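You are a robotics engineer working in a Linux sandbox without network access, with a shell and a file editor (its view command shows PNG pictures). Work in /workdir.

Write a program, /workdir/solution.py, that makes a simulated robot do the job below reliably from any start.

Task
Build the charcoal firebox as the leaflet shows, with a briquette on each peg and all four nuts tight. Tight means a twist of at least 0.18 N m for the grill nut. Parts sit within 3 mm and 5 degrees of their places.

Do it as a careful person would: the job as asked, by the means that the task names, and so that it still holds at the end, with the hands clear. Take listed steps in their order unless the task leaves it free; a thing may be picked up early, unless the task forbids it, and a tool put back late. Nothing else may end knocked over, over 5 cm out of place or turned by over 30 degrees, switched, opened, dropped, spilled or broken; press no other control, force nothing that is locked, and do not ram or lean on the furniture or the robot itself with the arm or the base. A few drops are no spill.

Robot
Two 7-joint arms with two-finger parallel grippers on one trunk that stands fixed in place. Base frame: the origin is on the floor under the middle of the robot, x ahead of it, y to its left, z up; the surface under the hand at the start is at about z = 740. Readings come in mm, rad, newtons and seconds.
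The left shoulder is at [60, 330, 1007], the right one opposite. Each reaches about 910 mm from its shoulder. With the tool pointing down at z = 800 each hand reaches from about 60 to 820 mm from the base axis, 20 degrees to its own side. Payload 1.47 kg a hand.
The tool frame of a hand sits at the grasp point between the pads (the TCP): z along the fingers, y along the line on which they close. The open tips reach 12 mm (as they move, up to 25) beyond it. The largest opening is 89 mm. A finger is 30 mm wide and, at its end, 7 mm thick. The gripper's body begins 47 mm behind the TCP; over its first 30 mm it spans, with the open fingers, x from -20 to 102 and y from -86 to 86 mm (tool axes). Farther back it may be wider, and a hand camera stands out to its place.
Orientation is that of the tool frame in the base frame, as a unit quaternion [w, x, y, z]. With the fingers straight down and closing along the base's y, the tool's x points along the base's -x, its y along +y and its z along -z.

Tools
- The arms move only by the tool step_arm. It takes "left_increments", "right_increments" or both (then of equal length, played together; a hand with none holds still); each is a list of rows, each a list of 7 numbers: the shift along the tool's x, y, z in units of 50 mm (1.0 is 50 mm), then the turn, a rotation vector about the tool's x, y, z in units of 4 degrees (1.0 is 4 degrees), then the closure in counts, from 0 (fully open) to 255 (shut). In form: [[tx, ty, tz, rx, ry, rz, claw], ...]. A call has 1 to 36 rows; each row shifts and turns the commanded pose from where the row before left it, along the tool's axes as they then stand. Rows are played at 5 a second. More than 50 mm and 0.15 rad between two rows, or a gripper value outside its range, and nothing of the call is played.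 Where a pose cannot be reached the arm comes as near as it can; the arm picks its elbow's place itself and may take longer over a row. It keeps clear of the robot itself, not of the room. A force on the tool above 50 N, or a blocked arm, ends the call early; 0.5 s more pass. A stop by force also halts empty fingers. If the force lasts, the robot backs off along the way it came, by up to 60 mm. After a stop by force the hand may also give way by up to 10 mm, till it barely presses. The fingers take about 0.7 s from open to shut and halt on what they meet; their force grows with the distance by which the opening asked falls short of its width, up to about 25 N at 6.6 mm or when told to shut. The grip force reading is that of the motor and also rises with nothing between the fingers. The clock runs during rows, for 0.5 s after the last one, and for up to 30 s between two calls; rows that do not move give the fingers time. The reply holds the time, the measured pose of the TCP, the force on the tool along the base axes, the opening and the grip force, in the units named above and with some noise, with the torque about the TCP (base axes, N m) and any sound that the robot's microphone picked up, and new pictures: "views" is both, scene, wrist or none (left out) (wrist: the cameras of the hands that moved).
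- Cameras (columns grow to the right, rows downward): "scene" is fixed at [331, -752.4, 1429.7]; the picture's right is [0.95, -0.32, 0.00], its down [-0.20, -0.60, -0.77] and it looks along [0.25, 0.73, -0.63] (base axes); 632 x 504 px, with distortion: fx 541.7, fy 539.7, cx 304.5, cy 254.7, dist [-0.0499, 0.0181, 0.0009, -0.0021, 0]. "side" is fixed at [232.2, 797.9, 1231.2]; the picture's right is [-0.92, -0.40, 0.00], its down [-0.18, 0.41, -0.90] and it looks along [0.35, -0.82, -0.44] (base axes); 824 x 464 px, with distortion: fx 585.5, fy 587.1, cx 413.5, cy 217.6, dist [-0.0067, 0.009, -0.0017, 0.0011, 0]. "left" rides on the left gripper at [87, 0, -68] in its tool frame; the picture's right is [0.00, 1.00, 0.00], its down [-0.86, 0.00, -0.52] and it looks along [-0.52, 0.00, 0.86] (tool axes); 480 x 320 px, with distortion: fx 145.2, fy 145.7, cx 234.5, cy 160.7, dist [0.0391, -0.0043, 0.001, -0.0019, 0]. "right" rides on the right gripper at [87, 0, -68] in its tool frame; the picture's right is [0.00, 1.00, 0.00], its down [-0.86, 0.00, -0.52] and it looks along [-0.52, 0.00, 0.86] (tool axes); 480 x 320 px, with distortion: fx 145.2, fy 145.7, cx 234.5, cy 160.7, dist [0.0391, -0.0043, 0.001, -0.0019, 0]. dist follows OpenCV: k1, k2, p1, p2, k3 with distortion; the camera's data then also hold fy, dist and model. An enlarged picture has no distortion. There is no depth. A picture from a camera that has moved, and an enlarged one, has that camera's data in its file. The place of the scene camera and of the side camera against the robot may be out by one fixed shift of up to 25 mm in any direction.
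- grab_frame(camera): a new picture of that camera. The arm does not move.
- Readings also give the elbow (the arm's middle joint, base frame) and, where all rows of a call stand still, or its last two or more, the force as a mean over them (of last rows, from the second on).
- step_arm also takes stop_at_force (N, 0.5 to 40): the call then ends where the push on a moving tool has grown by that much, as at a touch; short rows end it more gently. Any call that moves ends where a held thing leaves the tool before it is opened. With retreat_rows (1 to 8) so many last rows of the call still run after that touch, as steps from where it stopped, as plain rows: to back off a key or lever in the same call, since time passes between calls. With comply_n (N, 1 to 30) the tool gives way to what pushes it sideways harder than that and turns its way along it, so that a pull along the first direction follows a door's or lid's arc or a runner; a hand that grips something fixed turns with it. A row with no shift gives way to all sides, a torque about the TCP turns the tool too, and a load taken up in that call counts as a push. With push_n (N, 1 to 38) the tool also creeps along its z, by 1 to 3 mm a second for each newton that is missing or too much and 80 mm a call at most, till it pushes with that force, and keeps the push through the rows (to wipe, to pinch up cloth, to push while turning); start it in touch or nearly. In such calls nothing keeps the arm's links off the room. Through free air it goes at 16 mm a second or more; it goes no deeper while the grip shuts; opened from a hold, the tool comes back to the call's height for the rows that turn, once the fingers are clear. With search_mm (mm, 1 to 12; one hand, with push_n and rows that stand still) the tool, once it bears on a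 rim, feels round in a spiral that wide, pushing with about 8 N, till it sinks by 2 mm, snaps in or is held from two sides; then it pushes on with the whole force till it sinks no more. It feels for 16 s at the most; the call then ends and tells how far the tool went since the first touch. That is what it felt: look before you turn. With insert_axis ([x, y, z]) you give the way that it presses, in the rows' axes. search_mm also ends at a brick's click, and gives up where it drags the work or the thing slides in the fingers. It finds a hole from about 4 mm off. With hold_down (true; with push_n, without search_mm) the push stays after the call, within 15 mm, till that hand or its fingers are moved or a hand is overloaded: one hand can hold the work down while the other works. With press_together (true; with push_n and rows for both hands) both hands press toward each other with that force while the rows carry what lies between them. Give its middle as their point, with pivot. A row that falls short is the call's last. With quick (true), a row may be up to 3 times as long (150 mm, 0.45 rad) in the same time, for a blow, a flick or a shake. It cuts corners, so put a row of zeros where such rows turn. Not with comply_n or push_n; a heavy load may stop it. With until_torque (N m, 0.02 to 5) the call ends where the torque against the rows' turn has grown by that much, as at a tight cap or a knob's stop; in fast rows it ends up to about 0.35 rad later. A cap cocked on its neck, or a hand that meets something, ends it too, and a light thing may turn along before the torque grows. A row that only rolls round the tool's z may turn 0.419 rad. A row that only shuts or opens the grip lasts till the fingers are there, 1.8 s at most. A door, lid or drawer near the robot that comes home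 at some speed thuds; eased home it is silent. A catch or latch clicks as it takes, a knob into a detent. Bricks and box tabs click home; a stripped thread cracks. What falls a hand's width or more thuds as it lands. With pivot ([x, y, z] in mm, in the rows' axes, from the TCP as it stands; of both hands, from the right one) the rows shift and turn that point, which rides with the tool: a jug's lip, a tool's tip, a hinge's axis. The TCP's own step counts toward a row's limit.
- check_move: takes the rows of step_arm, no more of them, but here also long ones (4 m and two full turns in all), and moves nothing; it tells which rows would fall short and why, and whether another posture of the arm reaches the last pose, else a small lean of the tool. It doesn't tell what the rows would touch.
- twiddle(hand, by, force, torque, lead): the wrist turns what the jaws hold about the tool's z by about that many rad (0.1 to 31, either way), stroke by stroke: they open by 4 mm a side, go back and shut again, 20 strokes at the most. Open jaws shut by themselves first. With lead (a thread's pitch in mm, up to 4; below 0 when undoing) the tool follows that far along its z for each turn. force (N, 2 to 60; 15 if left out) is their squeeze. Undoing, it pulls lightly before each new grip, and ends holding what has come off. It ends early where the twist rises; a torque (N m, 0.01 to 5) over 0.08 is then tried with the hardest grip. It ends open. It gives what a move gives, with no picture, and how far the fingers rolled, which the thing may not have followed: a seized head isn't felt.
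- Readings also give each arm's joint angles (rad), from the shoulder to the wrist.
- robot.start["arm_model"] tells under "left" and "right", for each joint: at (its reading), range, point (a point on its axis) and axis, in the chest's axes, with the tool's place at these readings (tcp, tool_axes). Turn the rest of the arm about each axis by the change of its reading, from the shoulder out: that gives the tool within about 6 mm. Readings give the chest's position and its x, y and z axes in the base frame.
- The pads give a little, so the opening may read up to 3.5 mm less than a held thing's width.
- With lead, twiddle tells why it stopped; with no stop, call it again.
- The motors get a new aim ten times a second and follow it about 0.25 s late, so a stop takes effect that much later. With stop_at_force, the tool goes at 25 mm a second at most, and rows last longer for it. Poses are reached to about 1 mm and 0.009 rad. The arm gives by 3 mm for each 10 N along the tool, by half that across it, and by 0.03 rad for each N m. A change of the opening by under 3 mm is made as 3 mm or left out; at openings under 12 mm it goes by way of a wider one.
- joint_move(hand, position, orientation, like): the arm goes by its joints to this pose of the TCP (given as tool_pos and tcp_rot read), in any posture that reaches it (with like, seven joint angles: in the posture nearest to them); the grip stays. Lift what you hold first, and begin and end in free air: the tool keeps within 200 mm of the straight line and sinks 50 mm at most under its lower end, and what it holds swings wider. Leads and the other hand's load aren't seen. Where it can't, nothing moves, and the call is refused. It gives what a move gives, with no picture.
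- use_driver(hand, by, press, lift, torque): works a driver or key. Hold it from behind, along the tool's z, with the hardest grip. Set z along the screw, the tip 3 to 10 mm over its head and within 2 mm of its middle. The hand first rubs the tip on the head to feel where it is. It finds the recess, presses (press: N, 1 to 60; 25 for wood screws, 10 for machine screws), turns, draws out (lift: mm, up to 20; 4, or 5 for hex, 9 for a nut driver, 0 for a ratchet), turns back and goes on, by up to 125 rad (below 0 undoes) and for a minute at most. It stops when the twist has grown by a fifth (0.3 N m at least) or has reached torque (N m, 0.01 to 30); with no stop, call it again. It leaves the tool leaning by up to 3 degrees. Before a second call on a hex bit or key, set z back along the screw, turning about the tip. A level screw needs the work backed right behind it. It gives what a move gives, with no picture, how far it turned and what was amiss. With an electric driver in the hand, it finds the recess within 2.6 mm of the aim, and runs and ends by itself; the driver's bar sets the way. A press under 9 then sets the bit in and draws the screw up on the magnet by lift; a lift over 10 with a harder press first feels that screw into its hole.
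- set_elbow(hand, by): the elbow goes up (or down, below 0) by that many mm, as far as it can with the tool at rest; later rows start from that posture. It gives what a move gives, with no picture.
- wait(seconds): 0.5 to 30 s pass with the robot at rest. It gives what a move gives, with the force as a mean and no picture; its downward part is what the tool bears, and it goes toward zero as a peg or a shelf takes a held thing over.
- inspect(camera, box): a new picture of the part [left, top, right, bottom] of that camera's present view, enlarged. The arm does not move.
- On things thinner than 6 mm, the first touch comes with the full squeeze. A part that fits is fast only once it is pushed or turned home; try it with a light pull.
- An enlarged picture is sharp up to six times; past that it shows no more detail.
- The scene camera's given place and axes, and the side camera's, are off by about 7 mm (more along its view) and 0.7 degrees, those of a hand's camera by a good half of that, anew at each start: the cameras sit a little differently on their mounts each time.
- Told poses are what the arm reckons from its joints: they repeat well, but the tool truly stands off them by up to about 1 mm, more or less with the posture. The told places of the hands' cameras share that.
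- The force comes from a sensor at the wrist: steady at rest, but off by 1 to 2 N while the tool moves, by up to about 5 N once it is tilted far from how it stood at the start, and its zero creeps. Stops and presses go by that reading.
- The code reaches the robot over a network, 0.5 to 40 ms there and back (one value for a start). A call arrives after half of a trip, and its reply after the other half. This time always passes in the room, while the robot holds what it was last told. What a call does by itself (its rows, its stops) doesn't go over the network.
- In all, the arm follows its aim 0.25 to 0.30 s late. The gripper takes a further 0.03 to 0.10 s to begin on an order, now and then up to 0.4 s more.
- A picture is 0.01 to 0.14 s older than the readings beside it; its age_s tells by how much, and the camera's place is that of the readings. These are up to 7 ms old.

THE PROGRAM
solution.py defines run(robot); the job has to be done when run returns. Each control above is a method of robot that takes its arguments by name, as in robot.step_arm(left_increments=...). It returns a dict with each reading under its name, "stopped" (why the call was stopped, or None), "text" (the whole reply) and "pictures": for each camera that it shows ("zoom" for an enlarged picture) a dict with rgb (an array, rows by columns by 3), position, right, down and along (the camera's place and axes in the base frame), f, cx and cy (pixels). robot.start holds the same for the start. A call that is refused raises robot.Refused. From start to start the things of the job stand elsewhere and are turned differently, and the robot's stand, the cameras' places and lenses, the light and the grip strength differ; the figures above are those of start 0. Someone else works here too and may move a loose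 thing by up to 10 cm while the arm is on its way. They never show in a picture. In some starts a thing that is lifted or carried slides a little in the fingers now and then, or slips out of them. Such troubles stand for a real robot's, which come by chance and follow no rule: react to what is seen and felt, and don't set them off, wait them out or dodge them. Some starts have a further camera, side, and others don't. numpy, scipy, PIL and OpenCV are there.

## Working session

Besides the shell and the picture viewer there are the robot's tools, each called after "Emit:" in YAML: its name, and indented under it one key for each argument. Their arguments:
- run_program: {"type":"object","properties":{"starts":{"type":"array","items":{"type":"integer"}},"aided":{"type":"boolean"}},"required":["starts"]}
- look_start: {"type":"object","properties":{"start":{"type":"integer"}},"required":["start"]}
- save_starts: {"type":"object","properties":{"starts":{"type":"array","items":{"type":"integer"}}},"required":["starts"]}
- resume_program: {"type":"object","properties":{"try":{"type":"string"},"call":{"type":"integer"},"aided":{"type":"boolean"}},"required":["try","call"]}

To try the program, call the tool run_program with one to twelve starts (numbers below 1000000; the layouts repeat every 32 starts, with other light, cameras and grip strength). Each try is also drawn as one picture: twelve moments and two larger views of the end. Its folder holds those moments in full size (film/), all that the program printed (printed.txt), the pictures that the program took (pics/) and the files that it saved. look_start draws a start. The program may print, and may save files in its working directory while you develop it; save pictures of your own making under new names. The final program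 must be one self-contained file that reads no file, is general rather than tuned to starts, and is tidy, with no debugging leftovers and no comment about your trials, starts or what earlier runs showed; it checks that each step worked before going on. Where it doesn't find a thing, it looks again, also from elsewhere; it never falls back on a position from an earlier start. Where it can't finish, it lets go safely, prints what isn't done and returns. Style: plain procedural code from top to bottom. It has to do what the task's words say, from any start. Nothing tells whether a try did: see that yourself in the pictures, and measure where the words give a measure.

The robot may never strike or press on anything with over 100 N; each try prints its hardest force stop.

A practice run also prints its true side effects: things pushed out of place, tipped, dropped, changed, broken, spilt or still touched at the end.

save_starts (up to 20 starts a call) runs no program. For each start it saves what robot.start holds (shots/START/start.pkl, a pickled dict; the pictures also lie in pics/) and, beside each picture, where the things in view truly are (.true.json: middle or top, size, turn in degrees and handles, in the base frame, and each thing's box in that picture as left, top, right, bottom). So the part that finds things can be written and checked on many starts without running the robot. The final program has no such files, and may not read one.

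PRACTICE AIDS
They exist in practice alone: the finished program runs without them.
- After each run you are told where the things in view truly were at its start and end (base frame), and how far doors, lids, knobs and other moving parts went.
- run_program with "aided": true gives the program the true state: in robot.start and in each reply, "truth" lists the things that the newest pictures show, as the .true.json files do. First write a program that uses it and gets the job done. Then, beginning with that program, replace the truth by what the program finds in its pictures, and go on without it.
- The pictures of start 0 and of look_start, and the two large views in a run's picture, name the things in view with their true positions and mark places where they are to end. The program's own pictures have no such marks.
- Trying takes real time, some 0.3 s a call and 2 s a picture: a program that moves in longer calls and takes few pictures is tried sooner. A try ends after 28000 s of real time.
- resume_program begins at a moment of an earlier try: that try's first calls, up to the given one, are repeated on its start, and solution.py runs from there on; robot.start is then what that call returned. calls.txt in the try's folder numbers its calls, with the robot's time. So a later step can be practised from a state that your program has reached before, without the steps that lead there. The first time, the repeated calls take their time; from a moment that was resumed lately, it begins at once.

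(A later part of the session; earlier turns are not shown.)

View /workdir/pics/a.png

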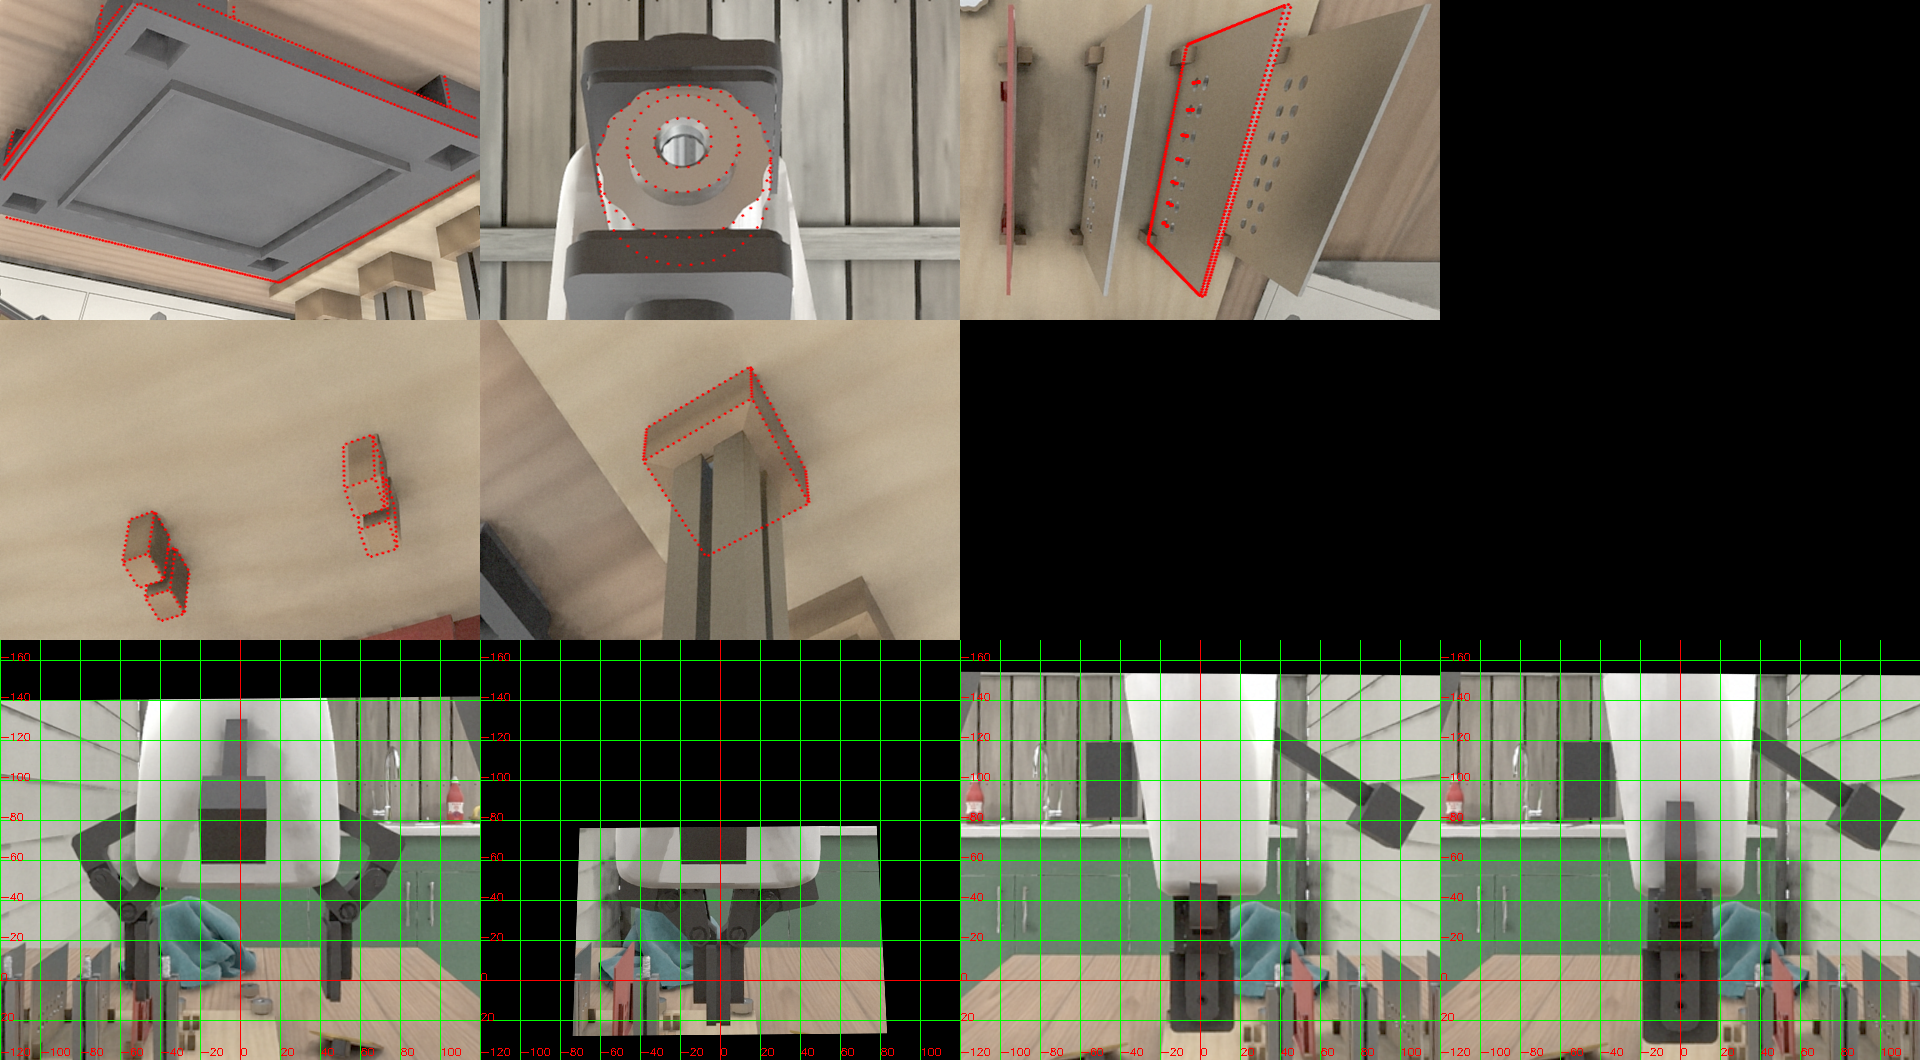

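```bash
cd /workdir && ls -la . src dev && cat src/00_head.py src/10_geometry.py src/20_shapes.py src/40_arms.py
```

```text
.:
total 44
drwxr-xr-x  8 agent agent 4096 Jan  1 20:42 .
drwxr-xr-x 22 root  root  4096 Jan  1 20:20 ..
drwxr-xr-x  2 agent agent 4096 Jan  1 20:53 dev
drwxr-xr-x  2 agent agent 4096 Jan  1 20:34 pics
drwxr-xr-x 11 agent agent 4096 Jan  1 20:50 runs
drwxr-xr-x 34 agent agent 4096 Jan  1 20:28 shots
-rw-r--r--  1 agent agent 7089 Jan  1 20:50 solution.py
drwxr-xr-x  2 agent agent 4096 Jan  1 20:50 src
drwxr-xr-x  3 agent agent 4096 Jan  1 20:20 start0

dev:
total 34784
drwxr-xr-x 2 agent agent     4096 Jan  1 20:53 .
drwxr-xr-x 8 agent agent     4096 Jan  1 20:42 ..
-rw-r--r-- 1 agent agent     3107 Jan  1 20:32 base0.py
-rw-r--r-- 1 agent agent     1116 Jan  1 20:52 c1.py
-rw-r--r-- 1 agent agent      674 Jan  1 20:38 cal0.pkl
-rw-r--r-- 1 agent agent     5012 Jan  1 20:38 fw.py
-rw-r--r-- 1 agent agent     1060 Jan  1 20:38 g1.py
-rw-r--r-- 1 agent agent     3369 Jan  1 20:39 g2.py
-rw-r--r-- 1 agent agent     3011 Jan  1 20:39 g3.py
-rw-r--r-- 1 agent agent     2265 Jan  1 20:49 g4.py
-rw-r--r-- 1 agent agent     3236 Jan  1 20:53 g5.py
-rw-r--r-- 1 agent agent 18459492 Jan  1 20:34 geo0.pkl
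-rw-r--r-- 1 agent agent 11537216 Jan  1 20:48 geo1.pkl
-rw-r--r-- 1 agent agent  5538038 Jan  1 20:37 grip0.pkl
-rw-r--r-- 1 agent agent      746 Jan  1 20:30 mos.py
-rw-r--r-- 1 agent agent      475 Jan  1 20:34 show.py
-rw-r--r-- 1 agent agent      387 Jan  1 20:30 t1.py
-rw-r--r-- 1 agent agent     2068 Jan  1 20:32 t2.py
-rw-r--r-- 1 agent agent     1756 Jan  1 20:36 t3.py
-rw-r--r-- 1 agent agent     3547 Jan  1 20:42 t4.py
-rw-r--r-- 1 agent agent      876 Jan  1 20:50 t5.py

src:
total 28
drwxr-xr-x 2 agent agent 4096 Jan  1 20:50 .
drwxr-xr-x 8 agent agent 4096 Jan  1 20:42 ..
-rw-r--r-- 1 agent agent  393 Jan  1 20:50 00_head.py
-rw-r--r-- 1 agent agent 1640 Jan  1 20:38 10_geometry.py
-rw-r--r-- 1 agent agent 3312 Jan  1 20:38 20_shapes.py
-rw-r--r-- 1 agent agent 4180 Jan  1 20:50 40_arms.py
"""Builds the charcoal firebox in the leaflet's order. Lengths are in mm, angles in degrees.

Every part is found by fitting a model of its edges to pictures of the hand cameras, is measured
again in the fingers just before it goes in, and is looked at once more after it is let go.
"""
import itertools
import math

import cv2
import numpy as np
from scipy.spatial.transform import Rotation

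# ---------------------------------------------------------------- geometry

UP = np.array([0.0, 0.0, 1.0])


def vec(*v):
    return np.array(v, float)


def unit(v):
    return v / np.linalg.norm(v, axis=-1, keepdims=True)


def turn(rotvec):
    return Rotation.from_rotvec(rotvec).as_matrix()


def rotvec(R):
    return Rotation.from_matrix(R).as_rotvec()


def rot_x(deg):
    return turn(vec(math.radians(deg), 0, 0))


def rot_y(deg):
    return turn(vec(0, math.radians(deg), 0))


def rot_z(deg):
    return turn(vec(0, 0, math.radians(deg)))


def frame(p=(0, 0, 0), R=None):
    """A pose as a 4 x 4 matrix."""
    T = np.eye(4)
    T[:3, 3] = p
    if R is not None:
        T[:3, :3] = R
    return T


def inverse(T):
    return frame(-T[:3, :3].T @ T[:3, 3], T[:3, :3].T)


def apply(T, points):
    return np.asarray(points, float) @ T[:3, :3].T + T[:3, 3]


def shifted(T, by):
    return frame(T[:3, 3] + by, T[:3, :3])


def heading(v):
    return math.degrees(math.atan2(v[1], v[0]))


def wrap(deg, period=360.0):
    return (deg + period / 2) % period - period / 2


def angle_between(a, b):
    return math.degrees(math.atan2(np.linalg.norm(np.cross(a, b)), a @ b))


def swing(a, b):
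    """The shortest rotation vector that takes direction a to direction b."""
    axis = np.cross(a, b)
    size = np.linalg.norm(axis)
    return axis / size * math.atan2(size, a @ b) if size > 1e-9 else np.zeros(3)


def gap(A, B):
    """The distance (mm) and the angle (degrees) between two poses."""
    return (np.linalg.norm(A[:3, 3] - B[:3, 3]),
            math.degrees(np.linalg.norm(rotvec(A[:3, :3].T @ B[:3, :3]))))


# ---------------------------------------------------------------- shapes
# A shape is a list of edges (ends, the normals of the two faces that meet there, and whether it
# shows only as an outline) and a list of convex solids (planes and corners) that hide edges.

def rect(x0, x1, y0, y1):
    return vec([x0, y0], [x1, y0], [x1, y1], [x0, y1])


def square(half, x=0.0, y=0.0):
    return rect(x - half, x + half, y - half, y + half)


def polygon(radius, sides=16, x=0.0, y=0.0, phase=0.0):
    a = np.radians(phase + np.arange(sides) * 360 / sides)
    return np.c_[x + radius * np.cos(a), y + radius * np.sin(a)]


def loop(outline, z, normal=UP):
    """A closed line on a flat face, such as the mouth of a hole."""
    points = np.c_[outline, np.full(len(outline), z)]
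    return [(a, b, normal, normal, False) for a, b in zip(points, np.roll(points, -1, 0))], []


def prism(outline, z0, z1, edges="tsb", solid=True):
    """An upright convex prism; edges names those to look for: top, sides, bottom."""
    n = len(outline)
    low, high = np.c_[outline, np.full(n, z0)], np.c_[outline, np.full(n, z1)]
    out = unit(np.cross(np.roll(low, -1, 0) - low, UP))
    lines = []
    for i in range(n):
        if "t" in edges:
            lines.append((high[i], high[(i + 1) % n], UP, out[i], False))
        if "b" in edges:
            lines.append((low[i], low[(i + 1) % n], -UP, out[i], False))
        if "s" in edges:
            lines.append((low[i], high[i], out[i - 1], out[i], n > 8))
    planes = np.r_[np.c_[out, -np.sum(out * low, 1)], [[0, 0, 1, -z1], [0, 0, -1, z0]]]
    return lines, [(planes, np.r_[low, high])] if solid else []


def placed(shape, T):
    R = T[:3, :3]
    lines = [(apply(T, a), apply(T, b), R @ m, R @ n, smooth) for a, b, m, n, smooth in shape[0]]
    return lines, placed_solids(shape[1], T)


def placed_solids(solids, T):
    back = inverse(T)
    return [(planes @ back, apply(T, corners)) for planes, corners in solids]


def joined(*shapes):
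    return [e for s in shapes for e in s[0]], [b for s in shapes for b in s[1]]


def fourfold(*shapes):
    return joined(*[placed(joined(*shapes), frame(R=rot_z(a))) for a in (0, 90, 180, 270)])


def model(*shapes, spacing=2.5):
    """Points along a shape's edges, ready to be matched against pictures."""
    lines, solids = joined(*shapes)
    rows = []
    for a, b, m, n, smooth in lines:
        count = max(1, round(np.linalg.norm(b - a) / spacing))
        rows += [np.r_[a + (b - a) * (i + 0.5) / count, unit(b - a), m, n, smooth] for i in range(count)]
    rows = np.array(rows)
    return {"points": rows[:, :3], "along": rows[:, 3:6], "face1": rows[:, 6:9], "face2": rows[:, 9:12],
            "smooth": rows[:, 12] > 0, "solids": solids}


def hidden(points, eye, solids):
    """Which points lie behind one of the solids, seen from the eye."""
    covered = np.zeros(len(points), bool)
    for planes, _ in solids:
        start = points @ planes[:, :3].T + planes[:, 3] + 0.15
        slope = planes[:, :3] @ eye + planes[:, 3] + 0.15 - start
        cross = -start / np.where(np.abs(slope) < 1e-9, 1e-9, slope)
        enter = np.where(slope < -1e-9, cross, 0).max(1).clip(0)
        leave = np.where(slope < -1e-9, 1, cross).min(1).clip(None, 1)
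        covered |= enter < leave
    return covered


# ---------------------------------------------------------------- arms

HANDS = ("left", "right")
OTHER = {"left": "right", "right": "left"}
DOWN = np.diag([-1.0, 1.0, -1.0])
WRIST_BACK, WRIST_OFFSET, ARM_LENGTH = 247.0, 76.0, 648.8
FULL_OPENING = 88.8

LINK = {}      # the robot and its shoulders
READING = {}   # the newest readings
CLAW = {}      # the closure last asked of each hand


def command(name, **arguments):
    reply = getattr(LINK["robot"], name)(**arguments)
    READING.update({key: value for key, value in reply.items() if key != "pictures"})
    return reply


def tool(hand):
    w, x, y, z = READING[hand + "_tcp_rot"]
    return frame(READING[hand + "_tool_pos"], Rotation.from_quat([x, y, z, w]).as_matrix())


def opening(hand):
    return READING[hand + "_gripper_width"]


def force(hand):
    return vec(*READING[hand + "_wrist_force"])


def downward(yaw):
    """The tool pointing down; at yaw 0 its camera is on the robot's side."""
    return rot_z(yaw) @ DOWN


def wrist(hand, T):
    return T[:3, 3] - WRIST_BACK * T[:3, 2] - LINK[hand]


def spare_reach(hand, T):
    """How much farther the arm could stretch at this pose."""
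    w = wrist(hand, T)
    along = w @ T[:3, 2]
    return ARM_LENGTH - math.hypot(along, math.sqrt(max(w @ w - along ** 2, 0)) - WRIST_OFFSET)


def within_reach(hand, T, spare=4.0):
    """The pose, drawn toward the shoulder as far as the arm needs."""
    for _ in range(4):
        short = spare - spare_reach(hand, T)
        if short > 0:
            T = shifted(T, -short * unit(wrist(hand, T) * [1, 1, 0]))
    return T


def lean_and_roll(hand, T):
    """The tool's lean from the vertical, and the last joint's angle counted from its stop."""
    lean = swing(-UP, T[:3, 2])
    yaw = heading((turn(-lean) @ T[:3, :3] @ DOWN)[:, 0])
    return lean, (yaw - heading(wrist(hand, T))) % 360


def can_reach(hand, T, spare=6.0):
    return spare_reach(hand, T) >= spare and 25 < lean_and_roll(hand, T)[1] < 335


def line(hand, A, B, step=40.0, present=False):
    """Poses along a straight line, turning the way that keeps the last joint off its stop."""
    (lean_a, roll_a), (lean_b, roll_b) = lean_and_roll(hand, A), lean_and_roll(hand, B)
    if present:
        joint = 180 + math.degrees(READING[hand + "_joint angles"][6]) * (1 if hand == "left" else -1)
        roll_a = joint + wrap(roll_a - joint)
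    yaw_a, yaw_b = roll_a + heading(wrist(hand, A)), roll_b + heading(wrist(hand, B))
    if gap(A, B)[1] < 15:
        yaw_b = yaw_a + wrap(yaw_b - yaw_a)
    angle = math.hypot(yaw_b - yaw_a, math.degrees(np.linalg.norm(lean_b - lean_a)))
    count = max(1, math.ceil(gap(A, B)[0] / step), math.ceil(angle / 7.8))
    return [within_reach(hand, frame(A[:3, 3] + s * (B[:3, 3] - A[:3, 3]),
                                     turn(lean_a + s * (lean_b - lean_a))
                                     @ downward(yaw_a + s * (yaw_b - yaw_a))), 2.0)
            for s in np.arange(1, count + 1) / count]


def rows_along(start, poses, claw):
    rows = []
    for T in poses:
        distance, angle = gap(start, T)
        parts = max(1, math.ceil(distance / 49), math.ceil(angle / 8.5))
        shift, twist = (T[:3, 3] - start[:3, 3]) / parts, rotvec(start[:3, :3].T @ T[:3, :3]) / parts
        for k in range(parts):
            R = start[:3, :3] @ turn(k * twist)
            rows.append([*map(float, R.T @ shift / 50), *map(float, np.degrees(twist) / 4), claw])
        start = T
    return rows


def still(hand, count=1):
    return [[0.0] * 6 + [CLAW[hand]] for _ in range(count)]


def play(paths, **options):
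    """Takes one hand or both through lists of poses; returns why that was stopped, or None."""
    rows = {hand: rows_along(tool(hand), poses, CLAW[hand]) for hand, poses in paths.items()}
    length = max(len(r) for r in rows.values())
    rows = {hand: r + still(hand, length - len(r)) for hand, r in rows.items()}
    for first in range(0, length, 36):
        reply = command("step_arm", **{h + "_increments": r[first:first + 36] for h, r in rows.items()},
                        **options)
        if reply["stopped"]:
            return reply["stopped"]
    return None
```

```bash
cd /workdir && cat dev/fw.py dev/t5.py dev/show.py dev/mos.py
```

```text
import sys,math,pickle,glob,json,time
import numpy as np, cv2
from scipy.spatial.transform import Rotation
sys.path.insert(0,'/workdir/dev')
from mos import mosaic
np.set_printoptions(precision=2,suppress=True,linewidth=170)
for f in ('10_geometry','20_shapes'): exec(open(f'/workdir/src/{f}.py').read())
def prep(p):
    p['told']=frame(p['position'],Rotation.from_matrix(np.c_[p['right'],p['down'],p['along']]).as_matrix())
    p['soft']=cv2.GaussianBlur(np.sqrt(p['rgb'].astype(np.float32)/255),(0,0),0.8)
    return p
def delta(x): return frame(x[:3],turn(np.radians(x[3:6])))
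def proj(p,C,P):
    c=apply(inverse(C),P); return c[...,:2]/c[...,2:]*p['f']+[p['cx'],p['cy']]
def visible(m,T,p,C,others=()):
    eye=apply(inverse(T),C[:3,3]); v=unit(eye-m['points'])
    f1=np.sum(m['face1']*v,1)>0; f2=np.sum(m['face2']*v,1)>0
    ok=np.where(m['smooth'],f1^f2,f1|f2)
    uv=proj(p,C,apply(T,m['points'])); h,w=p['rgb'].shape[:2]
    ok&=(uv[:,0]>3)&(uv[:,0]<w-4)&(uv[:,1]>3)&(uv[:,1]<h-4)
    i=np.flatnonzero(ok); i=i[~hidden(m['points'][i],eye,m['solids'])]
    return i
def profile(p,uv,n,d):
    t=n[:,::-1]*[1,-1]; s=0
    for k in (-2,0,2):
        q=(uv[:,None]+k*t[:,None]+d[None,:,None]*n[:,None]).astype(np.float32)
        a=cv2.remap(p['soft'],q[...,0]+n[:,None,0].astype(np.float32)*.7,q[...,1]+n[:,None,1].astype(np.float32)*.7,cv2.INTER_LINEAR,borderMode=cv2.BORDER_REPLICATE)
        b=cv2.remap(p['soft'],q[...,0]-n[:,None,0].astype(np.float32)*.7,q[...,1]-n[:,None,1].astype(np.float32)*.7,cv2.INTER_LINEAR,borderMode=cv2.BORDER_REPLICATE)
        s=s+(a-b)/3
    return np.linalg.norm(s,axis=2)
def match(p,uv,n,sig):
    d=np.linspace(-2.5*sig,2.5*sig,max(15,int(5*sig)|1))
    g=profile(p,uv,n,d)
    pk=np.zeros_like(g); pk[:,1:-1]=(g[:,1:-1]>=g[:,:-2])&(g[:,1:-1]>g[:,2:])
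    s=pk*g/(g+0.03)*(g>0.008)*np.exp(-.5*(d/sig)**2)
    j=s.argmax(1).clip(1,len(d)-2); r=np.arange(len(j))
    a,b,c=g[r,j-1],g[r,j],g[r,j+1]
    off=(0.5*(a-c)/np.minimum(a-2*b+c,-1e-9)).clip(-1,1)
    return d[j]+off*(d[1]-d[0]),s[r,j]
def general_fit(fn,x,free,sigs=(8,5,3,2,1.5,1.2,1,1),prior=None,verbose=True):
    """fn(x) -> list of (model,T,pic,C); x dict of floats; the sample count must not depend on x"""
    x=dict(x); x0=dict(x)
    for sig in sigs:
        items=fn(x); obs=[]
        for m,T,p,C in items:
            i=visible(m,T,p,C)
            if len(i)==0: obs.append(None); continue
            uv=proj(p,C,apply(T,m['points'][i])); t=unit(proj(p,C,apply(T,m['points'][i]+.1*m['along'][i]))-uv); n=t[:,::-1]*[-1,1]
            d,w=match(p,uv,n,sig); obs.append((i,uv,n,d,w))
        def res(items): return np.concatenate([np.sum((proj(p,C,apply(T,m['points'][o[0]]))-o[1])*o[2],1)-o[3] for (m,T,p,C),o in zip(items,obs) if o])
        r=res(items); w=np.concatenate([o[4] for o in obs if o])
        J=np.array([(res(fn({**x,k:x[k]+.01}))-r)/.01 for k in free]).T
        lam=np.array([1/(prior or {}).get(k,30.)**2 for k in free]); dx0=np.array([x[k]-x0[k] for k in free]); dx=np.zeros(len(free))
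        for it in range(6):
            e=r+J@dx; W=w/(1+(e/(0.5*sig))**2)
            H=J.T@(J*W[:,None])+np.diag(lam); dx=dx-np.linalg.solve(H,J.T@(W*e)+lam*(dx0+dx))
        for k,v in zip(free,dx): x[k]+=v
    if verbose:
        sd=np.sqrt(np.diag(np.linalg.inv(H)))
        print('rms px %.2f n %d w %.2f'%(np.sqrt(np.sum(W*e*e)/W.sum()),len(e),w.mean()),' '.join('%s=%.2f%s'%(k,x[k],'' if s<.3 else '(%.1f)'%s) for k,s in zip(free,sd)))
    return x
def draw(items,out='/workdir/pics/a.png',cols=3,scale=1.3):
    ims={}
    for m,T,p,C in items:
        im=ims.setdefault(id(p),cv2.resize((255*(p['rgb'][...,::-1]/255.)**.6).astype(np.uint8),None,fx=scale,fy=scale,interpolation=cv2.INTER_CUBIC))
        for u in proj(p,C,apply(T,m['points'][visible(m,T,p,C)])):
            cv2.circle(im,tuple(np.round(((u+.5)*scale-.5)*16).astype(int)),12,(0,0,255) if p['rgb'][...,0].mean()<1.6*p['rgb'][...,1].mean() else (0,255,0),-1,cv2.LINE_AA,4)
    cv2.imwrite(out,mosaic(list(ims.values()),cols))
def fixed_model(*shapes,counts=[],spacing=2.5):
    """like model, but keeps the sample counts given in counts (filled at first use)"""
    lines,solids=joined(*shapes); rows=[]
    if not counts: counts+= [max(1,round(np.linalg.norm(l[1]-l[0])/spacing)) for l in lines]
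    for (a,b,m,n,s),c in zip(lines,counts):
        t=(np.arange(c)[:,None]+.5)/c
        rows.append(np.c_[a+(b-a)*t,np.tile(np.r_[unit(b-a),m,n,s],(c,1))])
    rows=np.concatenate(rows)
    return {"points": rows[:, :3], "along": rows[:, 3:6], "face1": rows[:, 6:9], "face2": rows[:, 9:12],"smooth": rows[:, 12] > 0, "solids": solids}
def six(x,n): return np.array([x[n+k] for k in 'xyzabc'])
def keys(n,s='xyzabc'): return [n+k for k in s]
def init(n,v=(0,)*6): return dict(zip(keys(n),map(float,v)))
def P(x,n):
    v=six(x,n); return frame(v[:3],turn(np.radians([v[3],v[4],0]))@rot_z(v[5]))
def backp(p,C,uv,z):
    d=C[:3,:3]@vec((uv[0]-p['cx'])/p['f'],(uv[1]-p['cy'])/p['f'],1); return C[:3,3]+d*(z-C[2,3])/d[2]
import pickle
CAMERA = frame((87, 0, -68), np.array([[0, -0.8572, -0.515], [1, 0, 0], [0, -0.515, 0.8572]]))
def run(robot):
    LINK.update(robot=robot,left=vec(60,330,1007),right=vec(60,-330,1007)); READING.update(robot.start); CLAW.update(left=0,right=0)
    shots=[]
    R=rot_y(-16)@downward(180)
    for L,Rr in (((520,480),(540,-40)),((520,230),(560,-370)),((700,330),(720,-290))):
        G={h:frame(vec(*xy,1140)-R@CAMERA[:3,3],R) for h,xy in (('left',L),('right',Rr))}
        paths={h:line(h,tool(h),G[h],45,True) for h in HANDS}
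        s=play({h:p+p[-1:] for h,p in paths.items()})
        print(s,READING['t'],[np.round(gap(tool(h),G[h]),1) for h in HANDS])
        for h in HANDS:
            p=robot.inspect(camera=h,box=[115,35,355,195])['pictures']['zoom']
            shots.append(dict(p,hand=h,tool=tool(h)))
    pickle.dump(shots,open('survey.pkl','wb'))
import sys,pickle,cv2,numpy as np
sys.path.insert(0,'/workdir/dev')
from mos import mosaic
def bright(rgb,g=0.6):
    return (255*(rgb[...,::-1]/255.)**g).astype(np.uint8)
if __name__=='__main__':
    sh=pickle.load(open(sys.argv[1],'rb')); cols=int(sys.argv[2]); sc=float(sys.argv[3]); idx=[int(a) for a in sys.argv[4:]] or range(len(sh))
    cv2.imwrite('/workdir/pics/a.png',mosaic([bright(sh[i]['rgb']) for i in idx],cols,sc,[f"{i} {sh[i].get('tag','')}" for i in idx]))
import sys,cv2,numpy as np
def mosaic(ims,cols,scale=1.0,labels=None):
    h=max(i.shape[0] for i in ims); w=max(i.shape[1] for i in ims)
    rows=-(-len(ims)//cols); M=np.zeros((rows*h,cols*w,3),np.uint8)
    for k,i in enumerate(ims):
        i=i.copy()
        if labels: cv2.putText(i,str(labels[k]),(3,14),0,0.5,(0,255,255),1)
        M[k//cols*h:k//cols*h+i.shape[0],k%cols*w:k%cols*w+i.shape[1]]=i
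    return M if scale==1 else cv2.resize(M,None,fx=scale,fy=scale,interpolation=cv2.INTER_AREA if scale<1 else cv2.INTER_CUBIC)
if __name__=='__main__':
    out,cols,scale=sys.argv[1],int(sys.argv[2]),float(sys.argv[3]); fs=sys.argv[4:]
    cv2.imwrite(out,mosaic([cv2.imread(f) for f in fs],cols,scale,[f.split('/')[-1][:-4] for f in fs]))
```

View /workdir/start0/pics/000_scene.png

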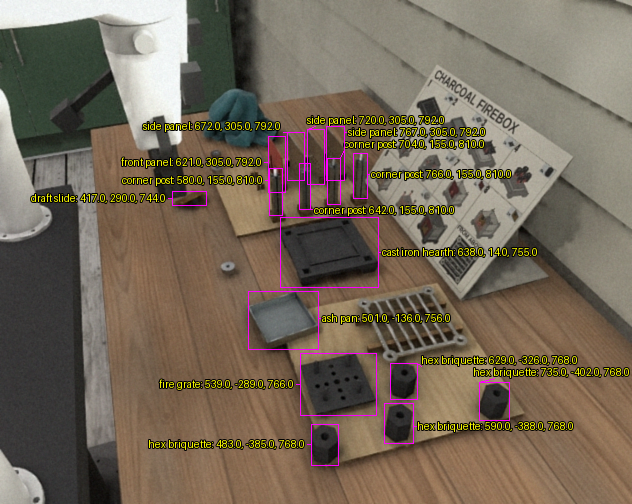

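```bash
cd /workdir && python dev/show.py runs/008_start34/survey.pkl 3 1.0 && cat dev/g5.py dev/g4.py && cat shots/0/pics/000_scene.true.json 2>/dev/null | head -c 5000; ls shots/0 shots/0/pics
```

```text
from fw import *
sh=[prep(p) for p in pickle.load(open('geo0.pkl','rb'))+pickle.load(open('geo1.pkl','rb'))+pickle.load(open('grip0.pkl','rb'))]
cal=pickle.load(open('cal0.pkl','rb'))
C=[p['told']@delta(six(cal,p['hand'])) for p in sh]
out=[]
def do(name,shape,x,free,idx,first=None,sigs=(12,8,6,4,3),show=None,spacing=1.5):
    cn=[]
    def fn(x,idx=idx):
        m=fixed_model(*shape(x),counts=cn,spacing=spacing); return [(m,P(x,'o'),sh[i],C[i]) for i in idx]
    if first: x=general_fit(fn,x,first,sigs,verbose=False)
    print(name,end=' '); x=general_fit(fn,x,free,(5,4,3,2,1.5,1,1))
    out.extend(fn(x,show or idx)); return x
def Tl(i): return frame(*sh[i]['tool'])
def ini(T):
    z=T[:3,2]; s=swing(UP,z); Y=turn(-s)@T[:3,:3]; return init('o',(*T[:3,3],*np.degrees(s[:2]),heading(Y[:,0])))
do('hearth',lambda x:[prism(square(75),x['b'],26),fourfold(prism(rect(x['f'],75,x['f'],75),3,x['b'],'s'))],{**init('o',(637.7,13.8,739.7,0,0,-2)),'b':15,'f':47},['b','f'],(6,7,8,10,40,41),['b','f'],show=(41,))
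nut=lambda x:[prism(polygon(x['r'],24),x['k'],12),prism(polygon(x['c'],16),0,x['k'],'sb'),loop(polygon(x['i']),0,-UP)]
do('nut',nut,{**ini(frame((430,0,1000),rot_x(-50))@frame((0,0,-26.7))),'r':12.8,'k':3,'c':8,'i':4},keys('o','xyzab')+['k','c','i'],(53,),keys('o','xz'),sigs=(40,30,20,15,10,6))
def panel(x):
    r=[placed(prism(vec([-54,0],[54,0],[55.5,1.5],[55.5,88],[-55.5,88],[-55.5,1.5]),-1,1),frame(R=rot_x(90)))]
    for i in range(-3,4):
        for z in (x['h0'],x['h1']): r.append(placed(loop(polygon(x['hr'],12,i*x['hs'],z),1),frame(R=rot_x(90))))
    return r
for b in (2,-2): do('panel',panel,{**init('o',(720-b*.77,305,748,0,b,-90)),'h0':18,'h1':30,'hr':3.5,'hs':13},keys('o')+['h0','h1','hr','hs'],(18,19),keys('o','xyzbc'),show=(18,))
def rack(x): return [prism(rect(*sorted((s*x['a'],s*x['b'])),*sorted((t*x['i'],t*x['o']))),0,x['h']) for s in(-1,1) for t in (-1,1)]
do('rack',rack,{**init('o',(577,305,748,0,0,-90)),'a':24,'b':31,'i':1.3,'o':8.5,'h':14},keys('o','xyc')+['a','b','i','o','h'],(13,15,16,17),keys('o','xyc')+['h'],show=(15,))
do('holder',lambda x:[prism(square(x['a']),0,x['h'])],{**init('o',(580,155,748,0,0,0)),'a':14,'h':16},keys('o','xyc')+['a','h'],(9,11,42),['a','h'],show=(9,))
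draw(out,cols=3,scale=1)
a=cv2.imread('/workdir/pics/a.png')
# gripper outline on a grid in its own plane
ims=[]
for i,yaw,ax in ((65,90,1),(65+5,90,1),(65+7,180,0),(65+9,180,0)):
    T=frame((520,0,900),rot_z(yaw)@np.diag([-1.,1,-1])); u,v=np.meshgrid(np.arange(-120,120,.5),np.arange(-170,40,.5))
    Pt=np.zeros(u.shape+(3,)); Pt[...,ax]=u; Pt[...,2]=v; Pt[...,1-ax]=(16 if ax else 0)*np.sign(apply(inverse(T),C[i][:3,3])[1-ax])
    q=proj(sh[i],C[i],apply(T,Pt)).astype(np.float32); im=cv2.remap((255*(sh[i]['rgb'][...,::-1]/255.)**.6).astype(np.uint8),q[...,0],q[...,1],cv2.INTER_LINEAR)
    for k in range(-120,120,20): cv2.line(im,((k+120)*2,0),((k+120)*2,420),(0,255,0) if k else (0,0,255),1); cv2.putText(im,str(k),((k+120)*2,415),0,.35,(0,0,255))
    for k in range(-160,40,20): cv2.line(im,(0,(k+170)*2),(480,(k+170)*2),(0,255,0) if k else (0,0,255),1); cv2.putText(im,str(k),(0,(k+170)*2),0,.35,(0,0,255))
    ims.append(im)
cv2.imwrite('/workdir/pics/a.png',mosaic([a,mosaic(ims,4)],1)[:1060])
from fw import *
sh=[prep(p) for p in pickle.load(open('geo1.pkl','rb'))]
cal=pickle.load(open('cal0.pkl','rb'))
C=[p['told']@delta(six(cal,p['hand'])) for p in sh]
out=[]
def do(name,shape,x,free,idx,first=None,sigs=(12,8,6,4,3),show=None,spacing=1.5):
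    cn=[]
    def fn(x,idx=idx):
        m=fixed_model(*shape(x),counts=cn,spacing=spacing); return [(m,P(x,'o'),sh[i],C[i]) for i in idx]
    if first: x=general_fit(fn,x,first,sigs,verbose=False)
    print(name,end=' '); x=general_fit(fn,x,free,(5,4,3,2,1.5,1,1))
    out.extend(fn(x,show or idx)); return x
def Tl(i): return frame(*sh[i]['tool'])
def ini(T):
    z=T[:3,2]; s=swing(UP,z); Y=turn(-s)@T[:3,:3]; return init('o',(*T[:3,3],*np.degrees(s[:2]),heading(Y[:,0])))
post=lambda x:[fourfold(prism(rect(3.35,9,3.35,9),14,104,'t'),prism(rect(1.5,9,1.5,9),x['b'],101,'sb')),prism(polygon(3),104,120,'s'),loop(polygon(2),120)]
for z in (-105,-115,-125,-130):
    do('post',post,{**ini(frame(Tl(2)[:3,3]+[0,0,z])),'b':14},keys('o'),(2,),keys('o','xyz'),show=(2,)); 
out=out[1::2]
def front(x):
    r=[placed(prism(vec([-54,0],[54,0],[55.5,1.5],[55.5,88],[-55.5,88],[-55.5,1.5]),-1,1),frame(R=rot_x(90)))]
    for s in (-1,1):
        r.append(prism(rect(*sorted((s*x['ri'],s*x['ro'])),-x['lo'],-x['li']),x['rb'],x['rh'],'ts'))
        r.append(prism(rect(*sorted((s*x['wi'],s*x['ro'])),-x['li'],-1),x['rb'],x['rh'],'ts'))
    r.append(prism(rect(-x['ro'],x['ro'],-x['lo'],-1),x['rb'],x['le'],'tb'))
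    for i in (-1.5,-.5,.5,1.5):
        for z in (x['h0'],x['h1']): r.append(placed(loop(polygon(x['hr'],12,i*x['hs'],z),1),frame(R=rot_x(90))))
    return r
base={'ri':27.7,'ro':35.7,'li':4,'lo':6,'wi':33,'rh':49,'rb':2,'le':8,'h0':19,'h1':31,'hr':4,'hs':12}
cn=[]; G={(6,7):0,(8,9):45,(10,11):80}
x=dict(base)
for n,(k,yaw) in enumerate(G.items()): x.update(init('p%d'%n,(430,0,1000-24-68,0,0,yaw)))
def fn(x):
    m=fixed_model(*front(x),counts=cn,spacing=1.5); return [(m,P(x,'p%d'%n),sh[i],C[i]) for n,k in enumerate(G) for i in k]
pk=sum((keys('p%d'%n) for n in range(3)),[])
x=general_fit(fn,x,sum((keys('p%d'%n,'xyz') for n in range(3)),[]),(15,10,8,5,4),verbose=False)
x=general_fit(fn,x,pk,(5,4,3),verbose=False)
x=general_fit(fn,x,pk+list(base),(5,4,3,2,1.5,1,1))
draw(out+fn(x),cols=3,scale=1.3)
{"time_s": 0.0, "things": [{"name": "cast iron hearth", "centre": [638.0, 14.0, 755.0], "size": [150.0, 150.0, 30.0], "yaw": 178.0, "tilt": 0, "foot_top_z": [740.0, 770.0], "box": [280, 217, 378, 287]}, {"name": "corner post", "centre": [580.0, 155.0, 810.0], "size": [18.0, 18.0, 120.0], "yaw": -90.0, "tilt": 0, "foot_top_z": [750.0, 870.0], "box": [269, 168, 282, 215]}, {"name": "corner post", "centre": [642.0, 155.0, 810.0], "size": [18.0, 18.0, 120.0], "yaw": -90.0, "tilt": 0, "foot_top_z": [750.0, 870.0], "box": [299, 163, 310, 209]}, {"name": "corner post", "centre": [704.0, 155.0, 810.0], "size": [18.0, 18.0, 120.0], "yaw": -90.0, "tilt": 0, "foot_top_z": [750.0, 870.0], "box": [327, 158, 340, 204]}, {"name": "corner post", "centre": [766.0, 155.0, 810.0], "size": [18.0, 18.0, 120.0], "yaw": -90.0, "tilt": 0, "foot_top_z": [750.0, 870.0], "box": [353, 153, 367, 198]}, {"name": "side panel", "centre": [672.0, 305.0, 792.0], "size": [111.0, 2.0, 88.0], "yaw": -90.0, "tilt":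 2, "foot_top_z": [748.0, 836.0], "box": [287, 132, 304, 180]}, {"name": "side panel", "centre": [720.0, 305.0, 792.0], "size": [111.0, 2.0, 88.0], "yaw": -90.0, "tilt": 2, "foot_top_z": [748.0, 836.0], "box": [307, 129, 324, 184]}, {"name": "side panel", "centre": [767.0, 305.0, 792.0], "size": [111.0, 2.0, 88.0], "yaw": -90.0, "tilt": 2, "foot_top_z": [748.0, 836.0], "box": [326, 126, 344, 180]}, {"name": "front panel", "centre": [621.0, 305.0, 792.0], "size": [111.0, 7.0, 88.0], "yaw": -90.0, "tilt": 2, "foot_top_z": [748.0, 836.0], "box": [268, 136, 285, 192]}, {"name": "draft slide", "centre": [417.0, 290.0, 744.0], "size": [64.0, 18.0, 50.0], "yaw": 28.0, "tilt": 65, "foot_top_z": [726.0, 763.0], "box": [172, 191, 206, 205]}, {"name": "ash pan", "centre": [501.0, -136.0, 756.0], "size": [90.0, 90.0, 16.0], "yaw": -84.0, "tilt": 0, "foot_top_z": [748.0, 764.0], "box": [248, 291, 318, 349]}, {"name": "fire grate", "centre": [539.0, -289.0, 766.0], "size": [90.0, 90.0, 37.0], "yaw": -94.0, "tilt": 0, "foot_top_z": [748.0, 785.0], "box": [300, 353, 376, 415]}, {"name": "hex briquette", "centre": [483.0, -385.0, 768.0], "size": [33.0, 38.0, 40.0], "yaw": 53.0, "tilt": 0, "foot_top_z": [748.0, 788.0], "box": [311, 424, 338, 465]}, {"name": "hex briquette", "centre": [590.0, -388.0, 768.0], "size": [33.0, 38.0, 40.0], "yaw": -94.0, "tilt": 0, "foot_top_z": [748.0, 788.0], "box": [384, 403, 413, 443]}, {"name": "hex briquette", "centre": [735.0, -402.0, 768.0], "size": [33.0, 38.0, 40.0], "yaw": 142.0, "tilt": 0, "foot_top_z": [748.0, 788.0], "box": [479, 382, 509, 420]}, {"name": "hex briquette", "centre": [629.0, -326.0, 768.0], "size": [33.0, 38.0, 40.0], "yaw": 108.0, "tilt": 0, "foot_top_z": [748.0, 788.0], "box": [390, 363, 417, 399]}]}shots/0:
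pics
start.pkl

shots/0/pics:
000_left.json
000_left.png
000_left.true.json
000_right.json
000_right.png
000_right.true.json
000_scene.json
000_scene.png
000_scene.true.json
000_side.json
000_side.png
000_side.true.json
```

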